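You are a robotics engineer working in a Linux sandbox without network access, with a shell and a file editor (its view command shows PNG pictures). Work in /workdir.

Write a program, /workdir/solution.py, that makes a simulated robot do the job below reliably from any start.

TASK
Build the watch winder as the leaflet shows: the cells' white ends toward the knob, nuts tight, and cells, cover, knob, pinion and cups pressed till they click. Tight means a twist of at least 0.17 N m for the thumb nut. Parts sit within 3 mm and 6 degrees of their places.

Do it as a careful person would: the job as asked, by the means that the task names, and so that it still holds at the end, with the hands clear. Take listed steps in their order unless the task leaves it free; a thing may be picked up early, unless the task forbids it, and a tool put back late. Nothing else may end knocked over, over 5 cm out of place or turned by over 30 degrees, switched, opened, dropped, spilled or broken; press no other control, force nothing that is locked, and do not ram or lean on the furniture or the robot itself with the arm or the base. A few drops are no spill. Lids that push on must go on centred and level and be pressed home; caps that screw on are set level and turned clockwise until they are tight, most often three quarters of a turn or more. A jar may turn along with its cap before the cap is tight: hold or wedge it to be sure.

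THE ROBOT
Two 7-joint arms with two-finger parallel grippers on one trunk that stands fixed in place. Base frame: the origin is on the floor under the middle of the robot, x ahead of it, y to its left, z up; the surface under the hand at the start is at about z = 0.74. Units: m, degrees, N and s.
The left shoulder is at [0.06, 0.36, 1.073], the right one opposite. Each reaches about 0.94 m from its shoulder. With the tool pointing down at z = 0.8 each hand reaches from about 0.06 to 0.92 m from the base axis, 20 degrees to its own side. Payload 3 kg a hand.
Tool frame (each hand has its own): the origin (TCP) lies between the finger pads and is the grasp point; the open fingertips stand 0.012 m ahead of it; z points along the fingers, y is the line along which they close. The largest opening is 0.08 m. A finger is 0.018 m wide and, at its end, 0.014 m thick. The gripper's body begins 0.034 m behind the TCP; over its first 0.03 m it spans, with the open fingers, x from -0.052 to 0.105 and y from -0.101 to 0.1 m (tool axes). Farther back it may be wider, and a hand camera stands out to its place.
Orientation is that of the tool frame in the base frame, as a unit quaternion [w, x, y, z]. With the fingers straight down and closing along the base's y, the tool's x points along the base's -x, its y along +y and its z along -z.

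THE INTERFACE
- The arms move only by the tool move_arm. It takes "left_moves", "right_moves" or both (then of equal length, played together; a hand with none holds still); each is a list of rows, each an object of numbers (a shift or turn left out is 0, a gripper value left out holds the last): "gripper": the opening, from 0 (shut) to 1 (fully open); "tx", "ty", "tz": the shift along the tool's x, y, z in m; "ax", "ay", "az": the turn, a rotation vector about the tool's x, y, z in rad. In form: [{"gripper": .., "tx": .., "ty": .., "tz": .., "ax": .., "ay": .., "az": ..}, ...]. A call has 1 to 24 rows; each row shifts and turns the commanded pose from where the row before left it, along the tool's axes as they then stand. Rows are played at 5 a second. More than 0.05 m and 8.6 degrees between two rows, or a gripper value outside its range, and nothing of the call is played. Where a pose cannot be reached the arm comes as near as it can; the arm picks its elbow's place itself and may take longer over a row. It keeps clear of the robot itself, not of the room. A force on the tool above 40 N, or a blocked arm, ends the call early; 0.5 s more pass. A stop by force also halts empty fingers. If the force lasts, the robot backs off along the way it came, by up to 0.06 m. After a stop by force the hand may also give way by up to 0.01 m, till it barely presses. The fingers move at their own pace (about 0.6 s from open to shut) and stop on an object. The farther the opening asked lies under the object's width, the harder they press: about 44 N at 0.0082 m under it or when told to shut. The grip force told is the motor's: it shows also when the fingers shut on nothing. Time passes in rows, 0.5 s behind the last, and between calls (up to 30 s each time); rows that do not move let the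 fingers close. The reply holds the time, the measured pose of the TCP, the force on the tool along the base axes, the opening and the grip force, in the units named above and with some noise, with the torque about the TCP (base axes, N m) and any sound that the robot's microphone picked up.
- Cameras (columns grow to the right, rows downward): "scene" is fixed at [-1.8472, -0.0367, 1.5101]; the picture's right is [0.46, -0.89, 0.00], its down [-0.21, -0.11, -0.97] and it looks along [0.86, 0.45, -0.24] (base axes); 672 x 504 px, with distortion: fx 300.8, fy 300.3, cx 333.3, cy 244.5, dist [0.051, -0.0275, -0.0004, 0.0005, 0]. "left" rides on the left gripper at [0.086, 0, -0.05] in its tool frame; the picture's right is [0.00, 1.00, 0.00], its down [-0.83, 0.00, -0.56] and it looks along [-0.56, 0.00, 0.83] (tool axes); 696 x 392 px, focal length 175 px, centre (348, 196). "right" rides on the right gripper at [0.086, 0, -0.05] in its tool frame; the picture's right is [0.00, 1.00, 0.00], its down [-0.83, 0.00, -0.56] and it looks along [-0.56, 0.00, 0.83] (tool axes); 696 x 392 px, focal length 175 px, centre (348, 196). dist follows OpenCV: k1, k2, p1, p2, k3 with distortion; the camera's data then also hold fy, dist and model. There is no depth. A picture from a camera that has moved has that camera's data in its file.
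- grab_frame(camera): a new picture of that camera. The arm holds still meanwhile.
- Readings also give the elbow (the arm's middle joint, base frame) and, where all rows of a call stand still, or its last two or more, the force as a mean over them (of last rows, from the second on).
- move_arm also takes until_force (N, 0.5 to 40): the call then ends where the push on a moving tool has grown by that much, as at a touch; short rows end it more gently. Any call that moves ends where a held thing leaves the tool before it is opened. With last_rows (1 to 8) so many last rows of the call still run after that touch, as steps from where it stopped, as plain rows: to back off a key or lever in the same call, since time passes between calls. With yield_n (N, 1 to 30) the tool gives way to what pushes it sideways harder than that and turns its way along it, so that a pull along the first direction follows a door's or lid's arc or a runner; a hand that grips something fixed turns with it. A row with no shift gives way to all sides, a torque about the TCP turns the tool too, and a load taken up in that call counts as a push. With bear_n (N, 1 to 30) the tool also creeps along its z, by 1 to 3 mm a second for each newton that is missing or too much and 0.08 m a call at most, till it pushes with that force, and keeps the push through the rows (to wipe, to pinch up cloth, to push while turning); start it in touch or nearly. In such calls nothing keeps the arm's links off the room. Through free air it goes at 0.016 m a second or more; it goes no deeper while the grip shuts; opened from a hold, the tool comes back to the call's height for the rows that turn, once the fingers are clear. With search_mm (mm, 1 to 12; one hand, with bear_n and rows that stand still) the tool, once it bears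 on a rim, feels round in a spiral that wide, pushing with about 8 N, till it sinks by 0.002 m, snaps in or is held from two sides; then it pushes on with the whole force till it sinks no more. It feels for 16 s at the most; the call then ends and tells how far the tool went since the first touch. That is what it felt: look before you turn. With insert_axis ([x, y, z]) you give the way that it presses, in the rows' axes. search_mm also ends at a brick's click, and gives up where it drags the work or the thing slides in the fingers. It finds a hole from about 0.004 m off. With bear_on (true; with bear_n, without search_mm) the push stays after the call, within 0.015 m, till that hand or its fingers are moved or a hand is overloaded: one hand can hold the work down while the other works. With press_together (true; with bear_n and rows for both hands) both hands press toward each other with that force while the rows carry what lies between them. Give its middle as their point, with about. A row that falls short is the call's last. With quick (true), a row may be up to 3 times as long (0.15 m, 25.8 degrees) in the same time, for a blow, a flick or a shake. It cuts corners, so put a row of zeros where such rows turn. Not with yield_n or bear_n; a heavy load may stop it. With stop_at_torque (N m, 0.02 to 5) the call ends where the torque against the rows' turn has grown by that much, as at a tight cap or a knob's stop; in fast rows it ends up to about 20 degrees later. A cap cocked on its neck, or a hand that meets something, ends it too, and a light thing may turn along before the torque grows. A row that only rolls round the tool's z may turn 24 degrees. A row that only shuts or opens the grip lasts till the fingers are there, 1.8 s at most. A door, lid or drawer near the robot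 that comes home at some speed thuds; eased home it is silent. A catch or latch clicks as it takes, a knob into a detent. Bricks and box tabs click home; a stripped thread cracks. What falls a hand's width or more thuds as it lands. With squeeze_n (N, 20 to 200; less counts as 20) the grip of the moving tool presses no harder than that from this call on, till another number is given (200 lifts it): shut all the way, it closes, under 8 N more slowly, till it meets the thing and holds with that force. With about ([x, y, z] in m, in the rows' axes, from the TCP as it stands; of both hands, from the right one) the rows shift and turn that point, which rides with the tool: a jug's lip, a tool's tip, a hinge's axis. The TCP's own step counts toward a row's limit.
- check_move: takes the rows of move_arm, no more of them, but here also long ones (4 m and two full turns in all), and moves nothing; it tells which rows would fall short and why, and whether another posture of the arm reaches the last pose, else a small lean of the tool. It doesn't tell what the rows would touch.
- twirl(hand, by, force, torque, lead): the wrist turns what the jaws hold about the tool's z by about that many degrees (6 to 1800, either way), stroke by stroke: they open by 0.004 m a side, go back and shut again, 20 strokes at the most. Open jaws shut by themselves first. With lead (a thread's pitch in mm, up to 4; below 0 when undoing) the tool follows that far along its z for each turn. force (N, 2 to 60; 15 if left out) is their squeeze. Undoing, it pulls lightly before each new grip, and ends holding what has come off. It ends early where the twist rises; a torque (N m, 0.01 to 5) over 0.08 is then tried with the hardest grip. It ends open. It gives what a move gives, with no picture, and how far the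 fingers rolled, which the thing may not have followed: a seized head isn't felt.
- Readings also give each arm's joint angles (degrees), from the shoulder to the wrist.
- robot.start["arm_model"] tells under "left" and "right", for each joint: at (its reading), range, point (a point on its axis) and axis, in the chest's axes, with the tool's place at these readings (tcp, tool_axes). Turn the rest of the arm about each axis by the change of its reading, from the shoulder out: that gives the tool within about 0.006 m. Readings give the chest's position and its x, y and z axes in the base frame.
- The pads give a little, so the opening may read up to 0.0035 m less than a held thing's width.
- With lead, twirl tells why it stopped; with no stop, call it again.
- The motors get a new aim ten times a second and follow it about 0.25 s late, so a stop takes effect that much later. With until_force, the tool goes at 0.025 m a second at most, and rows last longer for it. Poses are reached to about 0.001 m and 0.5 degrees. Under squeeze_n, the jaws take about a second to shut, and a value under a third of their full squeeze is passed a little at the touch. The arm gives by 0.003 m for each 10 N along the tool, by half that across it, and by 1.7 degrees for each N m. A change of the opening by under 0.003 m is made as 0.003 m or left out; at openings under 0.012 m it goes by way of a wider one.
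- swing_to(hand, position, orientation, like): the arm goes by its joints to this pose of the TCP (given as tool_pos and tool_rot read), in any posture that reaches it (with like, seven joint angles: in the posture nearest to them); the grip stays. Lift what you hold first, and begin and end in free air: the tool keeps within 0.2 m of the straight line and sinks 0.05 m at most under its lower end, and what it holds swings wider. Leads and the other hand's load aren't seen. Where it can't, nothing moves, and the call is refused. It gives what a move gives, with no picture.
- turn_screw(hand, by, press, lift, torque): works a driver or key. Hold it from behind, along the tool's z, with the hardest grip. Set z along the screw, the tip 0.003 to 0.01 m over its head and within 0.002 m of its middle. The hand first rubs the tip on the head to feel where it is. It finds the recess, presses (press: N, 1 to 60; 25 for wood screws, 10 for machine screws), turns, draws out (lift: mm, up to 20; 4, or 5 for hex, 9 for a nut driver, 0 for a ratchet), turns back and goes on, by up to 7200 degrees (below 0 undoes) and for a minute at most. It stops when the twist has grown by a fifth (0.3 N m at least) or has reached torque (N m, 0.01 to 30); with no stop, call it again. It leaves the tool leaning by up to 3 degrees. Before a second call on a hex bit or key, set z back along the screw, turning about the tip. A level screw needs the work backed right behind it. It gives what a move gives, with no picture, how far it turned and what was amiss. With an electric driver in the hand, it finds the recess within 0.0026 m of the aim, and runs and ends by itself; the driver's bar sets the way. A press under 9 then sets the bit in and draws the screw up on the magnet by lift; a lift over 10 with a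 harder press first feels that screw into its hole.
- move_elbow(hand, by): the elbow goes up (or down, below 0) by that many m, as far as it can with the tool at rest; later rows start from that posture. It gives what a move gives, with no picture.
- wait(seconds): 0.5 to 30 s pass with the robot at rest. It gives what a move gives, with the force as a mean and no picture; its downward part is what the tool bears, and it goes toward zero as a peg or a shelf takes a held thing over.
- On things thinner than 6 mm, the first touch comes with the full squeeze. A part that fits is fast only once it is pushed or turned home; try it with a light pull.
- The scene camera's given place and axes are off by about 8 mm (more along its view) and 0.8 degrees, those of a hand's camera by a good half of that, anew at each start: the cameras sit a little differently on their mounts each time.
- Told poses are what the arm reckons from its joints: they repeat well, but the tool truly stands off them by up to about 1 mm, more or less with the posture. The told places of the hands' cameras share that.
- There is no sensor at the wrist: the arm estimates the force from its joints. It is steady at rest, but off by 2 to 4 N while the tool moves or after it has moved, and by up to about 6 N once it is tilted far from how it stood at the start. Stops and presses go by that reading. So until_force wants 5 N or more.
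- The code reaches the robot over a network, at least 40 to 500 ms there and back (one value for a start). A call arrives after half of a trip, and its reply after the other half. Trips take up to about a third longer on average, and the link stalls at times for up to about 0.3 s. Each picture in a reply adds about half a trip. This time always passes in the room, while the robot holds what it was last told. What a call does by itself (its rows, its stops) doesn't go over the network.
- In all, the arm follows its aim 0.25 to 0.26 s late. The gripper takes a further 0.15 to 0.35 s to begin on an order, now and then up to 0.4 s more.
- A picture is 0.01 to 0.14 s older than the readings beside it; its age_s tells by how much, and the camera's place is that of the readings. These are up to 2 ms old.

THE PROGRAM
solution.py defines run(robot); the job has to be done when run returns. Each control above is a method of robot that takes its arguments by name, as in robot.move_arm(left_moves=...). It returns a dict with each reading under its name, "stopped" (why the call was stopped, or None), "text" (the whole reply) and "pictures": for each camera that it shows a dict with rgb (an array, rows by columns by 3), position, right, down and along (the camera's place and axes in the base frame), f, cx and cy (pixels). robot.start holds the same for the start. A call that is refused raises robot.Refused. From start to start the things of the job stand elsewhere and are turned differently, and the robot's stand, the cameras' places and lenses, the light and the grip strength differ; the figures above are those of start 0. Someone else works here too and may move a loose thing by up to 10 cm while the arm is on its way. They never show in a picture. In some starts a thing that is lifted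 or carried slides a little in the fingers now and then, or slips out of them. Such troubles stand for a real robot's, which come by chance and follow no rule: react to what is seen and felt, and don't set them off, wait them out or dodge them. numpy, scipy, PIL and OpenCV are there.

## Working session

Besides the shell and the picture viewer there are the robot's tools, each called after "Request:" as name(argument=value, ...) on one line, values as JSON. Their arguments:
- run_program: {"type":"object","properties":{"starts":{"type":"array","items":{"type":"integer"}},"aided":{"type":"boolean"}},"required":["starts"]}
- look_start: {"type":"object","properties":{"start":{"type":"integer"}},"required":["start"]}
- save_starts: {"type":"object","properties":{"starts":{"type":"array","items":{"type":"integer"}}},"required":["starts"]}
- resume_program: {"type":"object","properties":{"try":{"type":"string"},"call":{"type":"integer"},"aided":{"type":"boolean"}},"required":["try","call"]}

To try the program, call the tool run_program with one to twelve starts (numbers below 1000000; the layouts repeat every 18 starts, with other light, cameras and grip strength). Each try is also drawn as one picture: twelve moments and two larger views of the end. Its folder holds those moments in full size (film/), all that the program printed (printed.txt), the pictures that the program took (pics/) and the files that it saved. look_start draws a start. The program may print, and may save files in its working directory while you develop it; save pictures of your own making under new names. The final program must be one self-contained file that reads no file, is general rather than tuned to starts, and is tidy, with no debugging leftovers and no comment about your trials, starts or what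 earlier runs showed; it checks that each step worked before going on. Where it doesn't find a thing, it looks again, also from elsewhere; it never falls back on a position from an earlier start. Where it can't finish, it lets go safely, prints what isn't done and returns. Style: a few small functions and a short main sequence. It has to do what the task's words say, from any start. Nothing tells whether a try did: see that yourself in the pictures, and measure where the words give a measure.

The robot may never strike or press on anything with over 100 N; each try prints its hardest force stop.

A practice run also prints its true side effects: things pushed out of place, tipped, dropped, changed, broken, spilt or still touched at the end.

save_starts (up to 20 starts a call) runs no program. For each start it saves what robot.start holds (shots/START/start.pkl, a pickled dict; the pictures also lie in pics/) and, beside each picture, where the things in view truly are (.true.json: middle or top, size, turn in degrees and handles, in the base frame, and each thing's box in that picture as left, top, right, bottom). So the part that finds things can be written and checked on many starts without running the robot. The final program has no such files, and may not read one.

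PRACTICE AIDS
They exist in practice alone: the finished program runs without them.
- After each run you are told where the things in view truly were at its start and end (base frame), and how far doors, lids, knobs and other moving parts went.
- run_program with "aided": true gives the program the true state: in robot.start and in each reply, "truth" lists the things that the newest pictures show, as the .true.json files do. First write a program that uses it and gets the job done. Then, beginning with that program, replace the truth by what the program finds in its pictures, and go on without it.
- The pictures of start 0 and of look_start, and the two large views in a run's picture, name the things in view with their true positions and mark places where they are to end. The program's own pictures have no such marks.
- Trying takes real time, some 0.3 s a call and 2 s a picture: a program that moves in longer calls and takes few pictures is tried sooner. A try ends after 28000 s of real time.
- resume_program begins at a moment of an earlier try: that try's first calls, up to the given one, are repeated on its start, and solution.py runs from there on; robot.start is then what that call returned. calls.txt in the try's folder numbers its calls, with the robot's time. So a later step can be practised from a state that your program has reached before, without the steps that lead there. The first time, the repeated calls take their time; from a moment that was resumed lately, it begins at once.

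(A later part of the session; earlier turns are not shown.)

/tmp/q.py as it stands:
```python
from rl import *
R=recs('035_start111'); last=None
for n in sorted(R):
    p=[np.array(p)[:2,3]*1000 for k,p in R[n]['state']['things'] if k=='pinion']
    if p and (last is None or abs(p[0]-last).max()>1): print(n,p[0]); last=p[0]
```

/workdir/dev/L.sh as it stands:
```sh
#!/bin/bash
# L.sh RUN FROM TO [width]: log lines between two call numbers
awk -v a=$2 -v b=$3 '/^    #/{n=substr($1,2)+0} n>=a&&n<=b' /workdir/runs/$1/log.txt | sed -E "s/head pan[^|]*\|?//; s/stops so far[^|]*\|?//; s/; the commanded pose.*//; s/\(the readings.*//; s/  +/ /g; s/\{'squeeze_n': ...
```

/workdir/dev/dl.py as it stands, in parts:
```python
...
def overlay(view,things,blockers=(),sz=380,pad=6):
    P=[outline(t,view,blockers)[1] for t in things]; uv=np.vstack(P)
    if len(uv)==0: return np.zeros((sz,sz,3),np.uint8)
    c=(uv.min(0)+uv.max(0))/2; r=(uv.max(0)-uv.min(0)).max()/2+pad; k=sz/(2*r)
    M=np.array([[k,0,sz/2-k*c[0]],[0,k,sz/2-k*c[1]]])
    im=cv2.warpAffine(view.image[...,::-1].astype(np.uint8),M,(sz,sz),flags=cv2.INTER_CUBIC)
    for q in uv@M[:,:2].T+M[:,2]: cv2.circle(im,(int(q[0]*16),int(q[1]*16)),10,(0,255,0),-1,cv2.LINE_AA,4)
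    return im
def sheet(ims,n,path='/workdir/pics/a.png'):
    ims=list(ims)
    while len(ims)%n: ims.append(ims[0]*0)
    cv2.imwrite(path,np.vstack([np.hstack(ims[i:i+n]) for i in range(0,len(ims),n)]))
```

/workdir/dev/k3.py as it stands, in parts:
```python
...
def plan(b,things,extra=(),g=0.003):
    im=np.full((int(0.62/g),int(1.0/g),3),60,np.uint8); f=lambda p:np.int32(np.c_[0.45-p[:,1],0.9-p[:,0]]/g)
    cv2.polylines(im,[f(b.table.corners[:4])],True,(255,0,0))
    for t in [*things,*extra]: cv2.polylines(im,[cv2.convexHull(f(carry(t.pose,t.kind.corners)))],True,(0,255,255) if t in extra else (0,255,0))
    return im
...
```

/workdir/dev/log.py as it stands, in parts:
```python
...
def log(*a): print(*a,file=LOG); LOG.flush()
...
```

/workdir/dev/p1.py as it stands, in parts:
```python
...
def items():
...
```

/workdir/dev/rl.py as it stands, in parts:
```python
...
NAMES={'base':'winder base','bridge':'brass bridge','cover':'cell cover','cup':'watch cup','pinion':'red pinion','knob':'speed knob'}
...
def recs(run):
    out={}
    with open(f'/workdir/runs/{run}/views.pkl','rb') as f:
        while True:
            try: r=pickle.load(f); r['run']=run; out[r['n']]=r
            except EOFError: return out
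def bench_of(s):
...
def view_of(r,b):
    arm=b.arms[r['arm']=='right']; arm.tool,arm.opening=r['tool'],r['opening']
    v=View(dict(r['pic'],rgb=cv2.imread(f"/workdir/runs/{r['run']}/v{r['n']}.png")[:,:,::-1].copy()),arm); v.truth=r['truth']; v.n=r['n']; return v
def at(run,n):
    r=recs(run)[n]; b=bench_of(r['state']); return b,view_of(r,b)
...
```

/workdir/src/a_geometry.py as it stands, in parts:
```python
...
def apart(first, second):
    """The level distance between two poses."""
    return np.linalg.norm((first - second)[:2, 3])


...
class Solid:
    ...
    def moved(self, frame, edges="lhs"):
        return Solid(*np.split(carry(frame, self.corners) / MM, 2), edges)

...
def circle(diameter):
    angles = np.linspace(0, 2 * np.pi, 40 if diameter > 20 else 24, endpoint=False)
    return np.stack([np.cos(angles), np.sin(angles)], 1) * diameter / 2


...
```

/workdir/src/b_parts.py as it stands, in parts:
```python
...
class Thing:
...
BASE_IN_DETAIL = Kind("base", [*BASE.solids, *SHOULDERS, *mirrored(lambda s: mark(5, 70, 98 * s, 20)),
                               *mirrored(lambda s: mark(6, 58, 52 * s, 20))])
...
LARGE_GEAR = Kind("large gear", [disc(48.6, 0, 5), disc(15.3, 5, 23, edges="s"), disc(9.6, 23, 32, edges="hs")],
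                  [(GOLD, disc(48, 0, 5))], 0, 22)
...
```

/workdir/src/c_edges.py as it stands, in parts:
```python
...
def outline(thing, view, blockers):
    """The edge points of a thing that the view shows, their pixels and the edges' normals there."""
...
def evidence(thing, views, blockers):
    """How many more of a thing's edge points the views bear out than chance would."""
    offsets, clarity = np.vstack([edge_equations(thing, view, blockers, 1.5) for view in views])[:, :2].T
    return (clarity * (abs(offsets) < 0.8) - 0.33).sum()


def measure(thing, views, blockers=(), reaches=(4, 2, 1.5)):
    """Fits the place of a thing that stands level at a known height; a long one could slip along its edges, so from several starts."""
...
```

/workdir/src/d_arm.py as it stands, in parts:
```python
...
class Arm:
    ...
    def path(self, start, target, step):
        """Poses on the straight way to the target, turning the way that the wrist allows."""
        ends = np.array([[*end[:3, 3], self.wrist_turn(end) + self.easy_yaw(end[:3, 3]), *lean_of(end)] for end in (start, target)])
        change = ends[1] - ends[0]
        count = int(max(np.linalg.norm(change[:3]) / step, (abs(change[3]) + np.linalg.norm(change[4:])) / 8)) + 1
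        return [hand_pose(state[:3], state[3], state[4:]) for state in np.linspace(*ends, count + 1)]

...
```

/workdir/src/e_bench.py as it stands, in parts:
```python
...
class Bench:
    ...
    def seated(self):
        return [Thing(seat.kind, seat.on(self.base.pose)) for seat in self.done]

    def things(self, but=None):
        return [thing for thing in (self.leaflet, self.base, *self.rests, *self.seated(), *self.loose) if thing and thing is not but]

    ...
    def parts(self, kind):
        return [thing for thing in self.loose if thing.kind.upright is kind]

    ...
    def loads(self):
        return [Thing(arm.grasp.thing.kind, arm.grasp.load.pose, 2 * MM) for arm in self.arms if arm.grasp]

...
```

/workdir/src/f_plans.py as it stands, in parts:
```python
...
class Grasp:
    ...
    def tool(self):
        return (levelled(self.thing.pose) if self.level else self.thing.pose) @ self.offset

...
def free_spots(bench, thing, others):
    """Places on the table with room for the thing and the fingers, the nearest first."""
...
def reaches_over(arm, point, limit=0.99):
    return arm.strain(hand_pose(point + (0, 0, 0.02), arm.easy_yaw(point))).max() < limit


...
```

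```bash
cd /workdir/dev && export OMP_NUM_THREADS=1 OPENBLAS_NUM_THREADS=1; cp /tmp/q.py q.py; python3 q.py; cat p5.py; ls; du -sh ../runs; df -h /workdir | tail -1
```

```text
56 [589.1  119.74]
152 [481.21  38.51]
230 [538.62 -14.65]
287 [587.63 112.11]
from p1 import *
import dl
from multiprocessing import Pool
I=[it for it in pickle.load(open('/tmp/perch.pkl','rb'))]
def f(i):
    it=I[i]; b,V=load(it); kind=KD[it['kind']]; t0=time.time(); rng=np.random.default_rng(i+100); t=it['truth']
    dl.look_round=lambda bench,thing:V; n=len(b.loose)
    inspect(b,[Thing(kind,pose(it['p']+[*rng.normal(0,0.007,2),0]))]); s=f"{it['key']:7}{it['kind']:11}{it['on']:9} T {t and (t['tilt'],round(t['foot_top_z'][0]*1000-740))} {time.time()-t0:.0f}s "
    if len(b.loose)==n: return s+'NOTHING'
    x=b.loose[-1]; e=t and np.linalg.norm(carry(x.pose,x.kind.middle)-t['centre'])*1000
    s+=f"k{kind.postures.index(x.kind)} z{x.place[2]*1000-740:.0f} t{np.degrees(np.arccos(min(1,x.pose[2,2]))):.0f} err {e and round(e)} "
    g=next(grasps(b,x,SLANTS),None); tg=turning_grasps(b,x) if x.kind.tilt else []
    s+=f"grasp {g and (round(np.linalg.norm(lean_of(g.tool))),round(g.tool[2,1],2))} turning {len(tg)}"
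    return s+(' BAD' if (e or 0)>4 or not g else '')
if __name__=='__main__':
    with Pool(2) as P:
        for l in sorted(P.map(f,range(len(I)),1)):
            if 'BAD' in l or 'NOTHING' in l: print(l)
L.sh
b1.py
b2.py
b2b.py
b3.py
b4.py
build.sh
cal1.py
cal16r.npy
cal2.py
col.pkl
col.py
dl.py
e6.sh
ed.py
efit.py
ev.sh
fd.py
i1.py
i2.py
i3.py
i4.py
i5.py
i6.py
i7.py
i8.py
i9.py
j6.py
k1.py
k2.py
k3.py
k4.py
k5.py
k6.py
k7.py
lay_0.pkl
lay_1.pkl
lay_10.pkl
lay_11.pkl
lay_13.pkl
lay_14.pkl
lay_17.pkl
lay_2.pkl
lay_3.pkl
lay_4.pkl
lay_5.pkl
lay_7.pkl
log.py
m2.py
maps.py
meas.py
mounts.pkl
o1.py
o10.py
o11.py
o12.py
o13.py
o2.py
o3.py
o4.py
o5.py
o6.py
o7.py
o8.py
o9.py
p.out
p1.py
p2.py
p3.py
p4.py
p5.py
plot.py
post.py
q.py
q1.py
q2.py
r1.py
r2.py
r3.py
r4.py
r5.py
r6.py
r7.py
r8.py
rl.py
s1.py
s2.py
s3.py
s4.py
s5.py
s6.py
s7.py
s8.py
s9.py
sm.sh
t1.py
t2.py
t3.py
t4.py
t_stock.py
tri.py
v.py
v2.py
w1.py
w10.py
w2.py
w3.py
w4.py
w5.py
w6.py
w7.py
w8.py
w9.py
x0.py
x1.py
x2.py
x3.py
x4.py
x5.py
x6.py
x7.py
x8.py
xlib.py
11G	../runs
/dev/vda        252G   12G   70G  15% /
```

```bash
cd /workdir/dev && export OMP_NUM_THREADS=1 OPENBLAS_NUM_THREADS=1; cat > q.py <<'E'
from rl import *
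import dl
# all belief jumps of loose things between views in a run, with truth
ims=[]
for d in sorted(glob.glob('/workdir/runs/03[25]_*')):
    run=os.path.basename(d); R=recs(run); ns=sorted(R); T={}
    for a,z in zip(ns,ns[1:]):
        A,B=R[a]['state']['things'],R[z]['state']['things']
        if [k for k,_ in A]!=[k for k,_ in B] or R[a]['state']['surveys']==0 or a<50: continue
        for (k,p),(_,q) in zip(A,B):
            p,q=np.array(p),np.array(q)
            if apart(p,q)>0.012 and k not in('base','leaflet'):
                tr=[t for n in ns if abs(n-a)<40 for t in R[n]['truth'] if t['name']==NAMES.get(k.split('#')[0],k.split('#')[0]) and n>=a-40]
                e=lambda x:min([np.linalg.norm(np.array(t['centre'][:2])-x[:2,3])*1000 for t in tr]+[999])
                b=bench_of(R[a]['state']); v=view_of(R[a],b); th=[t for t in b.things() if abs(t.pose-p).max()<1e-5][0]; oth=[*b.things(th),*b.loads()]
                print(run,a,k,'jump',round(apart(p,q)*1000),'err before',round(e(p)),'after',round(e(q)),'pts',len(outline(th,v,oth)[0]),'/',len(outline(Thing(th.kind,q),v,oth)[0]),'agree %.2f %.2f'%(measure(Thing(th.kind,p),[v],oth),measure(Thing(th.kind,q),[v],oth)),'ev %.0f'%evidence(Thing(th.kind,q),[v],oth),'z',round(v.tool[2,3]*1000-740))
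E
python3 q.py
```

```text
032_start1 174 motor jump 75 err before 75 after 0 pts 44 / 44 agree 0.09 0.98 ev 28 z 151
032_start10 57 cell jump 86 err before 0 after 2 pts 107 / 105 agree 0.03 0.87 ev 57 z 68
032_start11 90 cell jump 56 err before 1 after 4 pts 106 / 107 agree 0.00 0.82 ev 53 z 68
032_start11 93 cell jump 34 err before 4 after 1 pts 108 / 107 agree 0.18 0.86 ev 57 z 150
032_start13 326 pinion jump 65 err before 70 after 5 pts 94 / 92 agree 0.01 0.40 ev 7 z 150
032_start20 387 large gear jump 63 err before 0 after 1 pts 107 / 65 agree 0.00 0.90 ev 37 z 77
032_start4 117 cell jump 89 err before 6 after 2 pts 95 / 107 agree 0.01 0.94 ev 66 z 150
032_start4 258 small gear jump 164 err before 149 after 0 pts 75 / 90 agree 0.14 0.96 ev 57 z 149
032_start4 448 small gear jump 146 err before 146 after 0 pts 96 / 91 agree 0.01 0.92 ev 54 z 150
035_start103 502 large gear#1 jump 51 err before 454 after 473 pts 6 / 9 agree 0.00 0.00 ev 1 z 190
035_start103 532 large gear#1 jump 81 err before 473 after 451 pts 16 / 0 agree 0.60 0.00 ev 0 z 190
035_start103 570 cup jump 51 err before 999 after 999 pts 116 / 13 agree 0.35 0.36 ev -3 z 189
035_start107 153 cover jump 92 err before 1 after 1 pts 182 / 252 agree 0.00 0.95 ev 156 z 75
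035_start109 184 motor jump 74 err before 75 after 1 pts 44 / 44 agree 0.07 1.00 ev 29 z 151
035_start111 59 cell jump 86 err before 1 after 2 pts 92 / 107 agree 0.00 0.88 ev 59 z 69
035_start111 285 pinion jump 136 err before 144 after 8 pts 94 / 92 agree 0.00 0.53 ev 19 z 151
```

```bash
cd /workdir/dev && export OMP_NUM_THREADS=1 OPENBLAS_NUM_THREADS=1; cat > q.py <<'E'
from rl import *
ims=[]
for d in sorted(glob.glob('/workdir/runs/03[25]_*')):
    run=os.path.basename(d); R=recs(run); ns=sorted(R); T={}
    for a,z in zip(ns,ns[1:]):
        A,B=R[a]['state']['things'],R[z]['state']['things']
        if [k for k,_ in A]==[k for k,_ in B] or a<50: continue
        for k in {k for k,_ in A}:
          P,Q=[np.array(p) for n,p in A if n==k],[np.array(p) for n,p in B if n==k]
          if len(P)!=len(Q): continue
          for p in P:
            q=min(Q,key=lambda q:apart(p,q))
            if apart(p,q)>0.012 and k not in('base','leaflet'):
                q=max(Q,key=lambda q:min(apart(p,q) for p in P))
                tr=[t for n in ns for t in R[n]['truth'] if t['name']==NAMES.get(k.split('#')[0],k.split('#')[0])]
                e=lambda x:min([np.linalg.norm(np.array(t['centre'][:2])-x[:2,3])*1000 for t in tr]+[999])
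                if e(q)<8: continue
                b=bench_of(R[a]['state']); v=view_of(R[a],b); th=[t for t in b.things() if abs(t.pose-p).max()<1e-5][0]; oth=[*b.things(th),*b.loads()]
                print(run,a,k,'jump',round(apart(p,q)*1000),'err before',round(e(p)),'after',round(e(q)),'pts',len(outline(th,v,oth)[0]),'/',len(outline(Thing(th.kind,q),v,oth)[0]),'agree %.2f %.2f'%(measure(Thing(th.kind,p),[v],oth),measure(Thing(th.kind,q),[v],oth)),'ev %.0f'%evidence(Thing(th.kind,q),[v],oth),'z',round(v.tool[2,3]*1000-740))
                ims.append(overlay(v,[th,Thing(th.kind,q)],[],260,25))
sheet(ims[:8],4)
E
python3 q.py
```

```text
032_start1 56 cell rest jump 12 err before 999 after 999 pts 164 / 227 agree 0.32 0.91 ev -30 z 150
032_start1 62 motor jump 74 err before 1 after 75 pts 1 / 41 agree 0.00 0.57 ev 11 z 67
032_start4 133 small gear jump 165 err before 1 after 149 pts 8 / 14 agree 0.00 0.00 ev 6 z 62
032_start4 384 small gear jump 147 err before 1 after 146 pts 0 / 20 agree 0.00 0.00 ev 13 z 81
035_start100 57 motor jump 87 err before 1 after 87 pts 9 / 42 agree 0.00 0.49 ev 6 z 68
035_start103 56 cup jump 433 err before 999 after 999 pts 137 / 0 agree 0.42 0.00 ev 0 z 150
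035_start109 57 cell rest jump 184 err before 999 after 999 pts 231 / 227 agree 0.58 0.84 ev -73 z 150
035_start109 63 motor jump 74 err before 0 after 75 pts 0 / 42 agree 0.00 0.57 ev 10 z 67
035_start111 140 pinion jump 136 err before 1 after 136 pts 2 / 19 agree 0.00 0.74 ev 9 z 68
035_start111 219 pinion jump 78 err before 136 after 144 pts 92 / 56 agree 0.12 0.52 ev 8 z 70
```

View /workdir/pics/a.png

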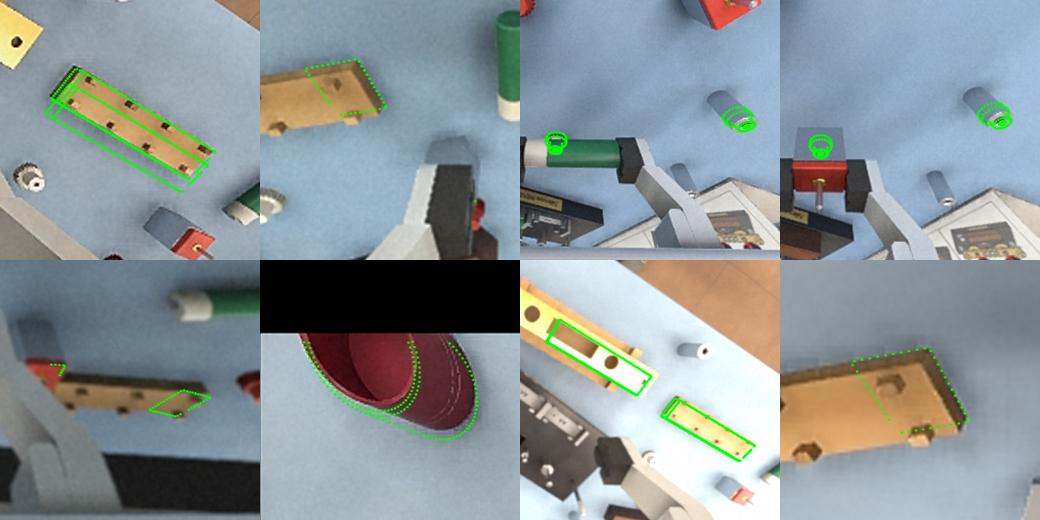

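```bash
cd /workdir/dev && export OMP_NUM_THREADS=1 OPENBLAS_NUM_THREADS=1; cat > q.py <<'E'
from k3 import *
b,v=at('035_start103',345); th=min(b.parts(LARGE_GEAR),key=lambda t:apart(t.pose,v.tool))
im=plan(b,b.things(),[th],0.002); S=free_spots(b,th,b.things(th))
for k,p in enumerate(S[:600]): cv2.circle(im,(int((0.45-p[1])/0.002),int((0.9-p[0])/0.002)),1,(255,255,255) if reaches_over(b.arms[1],p,0.9) else (0,0,255),-1)
b,v=at('035_start104',1067); im2=v.image[...,::-1].copy()
t=Thing(BASE_IN_DETAIL,b.base.pose)
for q in outline(t,v,[*b.seated(),*b.loose,*b.loads()])[1]: cv2.circle(im2,(int(q[0]*16),int(q[1]*16)),8,(0,255,0),-1,cv2.LINE_AA,4)
cv2.imwrite('../pics/a.png',np.hstack([cv2.resize(im,(632,392)),im2]))
E
python3 q.py; ./L.sh 035_start104 1064 1068 120 | grep base; ./L.sh 035_start104 1157 1160 120 | grep base
python3 - <<'E'
import glob,re,collections,numpy as np
np.set_printoptions(precision=1,suppress=True,linewidth=200)
H=collections.defaultdict(list)
for f in glob.glob('/workdir/runs/03[025]_*/log.txt'):
    p=False
    for l in open(f):
        m=re.match(r'FIT (\d+ .*?) call',l)
        if m: k=m[1]
        m=re.match(r'  base moved.*true \[(.*?)\]',l)
        if m and p: H[k].append(np.linalg.norm(np.fromstring(m[1],sep=' ')[:2]))
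        p=l.startswith('  hold')
for k,v in H.items(): print(k,len(v),np.median(v).round(1),np.sort(v)[-4:])
E
```

```text
 base moved 2.5 [707.7 3.1 -88.5] agree 0.98 true [-1.9 0.3 0. ] h 70 dyaw 0 tilt 0
 base moved 1.4 [708.1 4.5 -88.2] agree 0.98 true [-0.6 -0.1 0. ] h 70 dyaw 0 tilt 0
 base moved 2.0 [707.2 3.4 -88.4] agree 0.98 true [-1.6 0.8 0. ] h 70 dyaw 0 tilt 0
 base moved 1.2 [707.9 4.3 -88.1] agree 1.00 true [-0.7 0.1 0. ] h 70 dyaw 0 tilt 0
0 cell 36 0.8 [1.3 1.4 1.5 1.7]
1 cell 36 0.8 [1.4 1.4 1.6 1.7]
2 knob 36 0.7 [1.2 1.3 1.3 1.3]
3 cover 36 0.8 [1.3 1.3 1.6 1.8]
4 motor 36 0.7 [1.2 1.3 1.4 1.7]
5 pinion 36 0.6 [1.2 1.3 1.7 1.9]
6 small gear 39 0.6 [1.1 1.1 1.3 1.5]
7 small gear 34 0.6 [1.1 1.1 1.3 1.4]
8 large gear 34 0.7 [1.2 1.2 1.3 1.4]
9 large gear 32 0.7 [1.1 1.3 1.5 1.6]
10 spacer 32 0.7 [1.2 1.3 1.4 1.4]
11 spacer 32 0.6 [1.1 1.1 1.1 1.5]
12 bridge 31 0.6 [ 1.3  2.3 13.8 14. ]
13 thumb nut 29 0.6 [1.2 1.3 1.4 1.4]
14 thumb nut 29 0.7 [1.1 1.2 1.2 1.6]
15 cup 29 0.7 [1.3 1.5 1.6 1.8]
16 cup 31 0.6 [1.1 1.2 1.3 1.8]
17 gold watch 28 0.7 [1.1 1.6 1.6 1.8]
18 silver watch 27 0.7 [1.1 1.1 1.3 1.6]
```

View /workdir/pics/a.png

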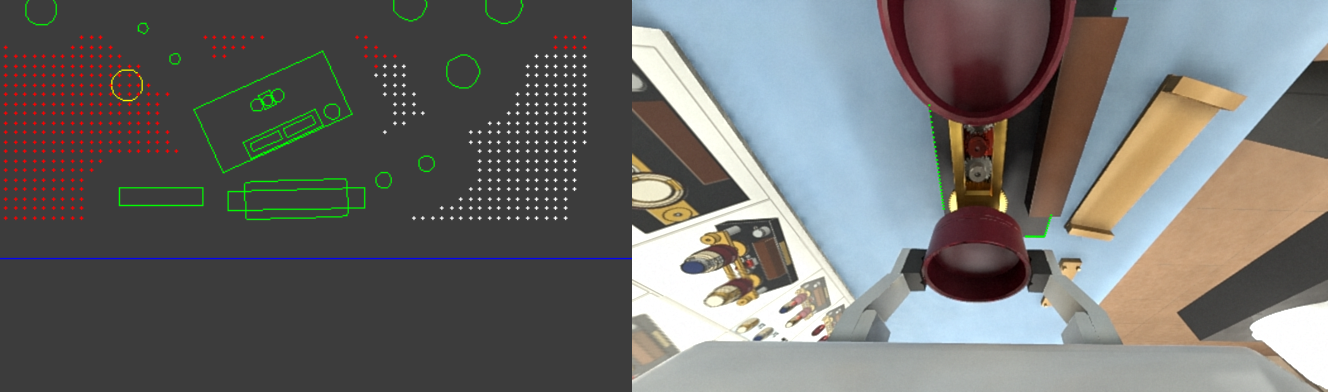

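```bash
cd /workdir/dev && grep -B3 -A3 -E 'base moved.*true \[ ?-?1[34]\.' ../runs/03[025]_*/log.txt | grep -vE '#[0-9]+ [0-9]' | cut -c9-170 | head -30
```

```text
030_start0/log.txt-    #483 look left
030_start0/log.txt:  base moved 14.0 [686.6 -60.8 -51.1] agree 0.88 true [14.  -0.5  0. ] h 70 dyaw 0 tilt 0
030_start0/log.txt-    #485 look left
030_start0/log.txt-  base moved 13.9 [695.1 -71.8 -51.1] agree 0.98 true [ 0.1 -0.2  0. ] h 70 dyaw 0 tilt 0

030_start1/log.txt-  base moved 7.0 [657.4 -19.  -97.9] agree 0.98 true [ 6.1 -0.5  0. ] h 70 dyaw -0 tilt 0
030_start1/log.txt-    #230 look left
030_start1/log.txt:  base moved 7.0 [658.3 -12.1 -97.9] agree 0.95 true [13.1 -0.5  0. ] h 70 dyaw -0 tilt 0
030_start1/log.txt-    #232 look left
030_start1/log.txt-  base moved 7.0 [659.3  -5.2 -98. ] agree 0.86 true [20.1 -0.6  0. ] h 70 dyaw -0 tilt 0

030_start7/log.txt-    #534 look left
030_start7/log.txt-  hold agree 0.84 [ 0.6 -0.3 -0.4] [0.4 0.2 0. ] true [-0.9 -0.6 -1.2] h 8 dyaw 0 tilt 0
030_start7/log.txt:  base moved 14.0 [716.8 -13.  -68.2] agree 0.85 true [13.8  2.2  0. ] h 70 dyaw 0 tilt 0
030_start7/log.txt-    #536 look left
030_start7/log.txt:  base moved 1.2 [715.7 -13.5 -68. ] agree 0.79 true [13.8  3.4  0. ] h 70 dyaw 0 tilt 0
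030_start7/log.txt-    #538 look left
030_start7/log.txt-  hold agree 0.85 [-0.1 -0.  -0.7] [ 1.   0.3 -0. ] true [-0.8  0.3  0.4] h 6 dyaw -0 tilt 0
030_start7/log.txt:  base moved 3.2 [718.7 -12.3 -68.5] agree 0.89 true [13.8  0.3  0. ] h 70 dyaw 1 tilt 0
```

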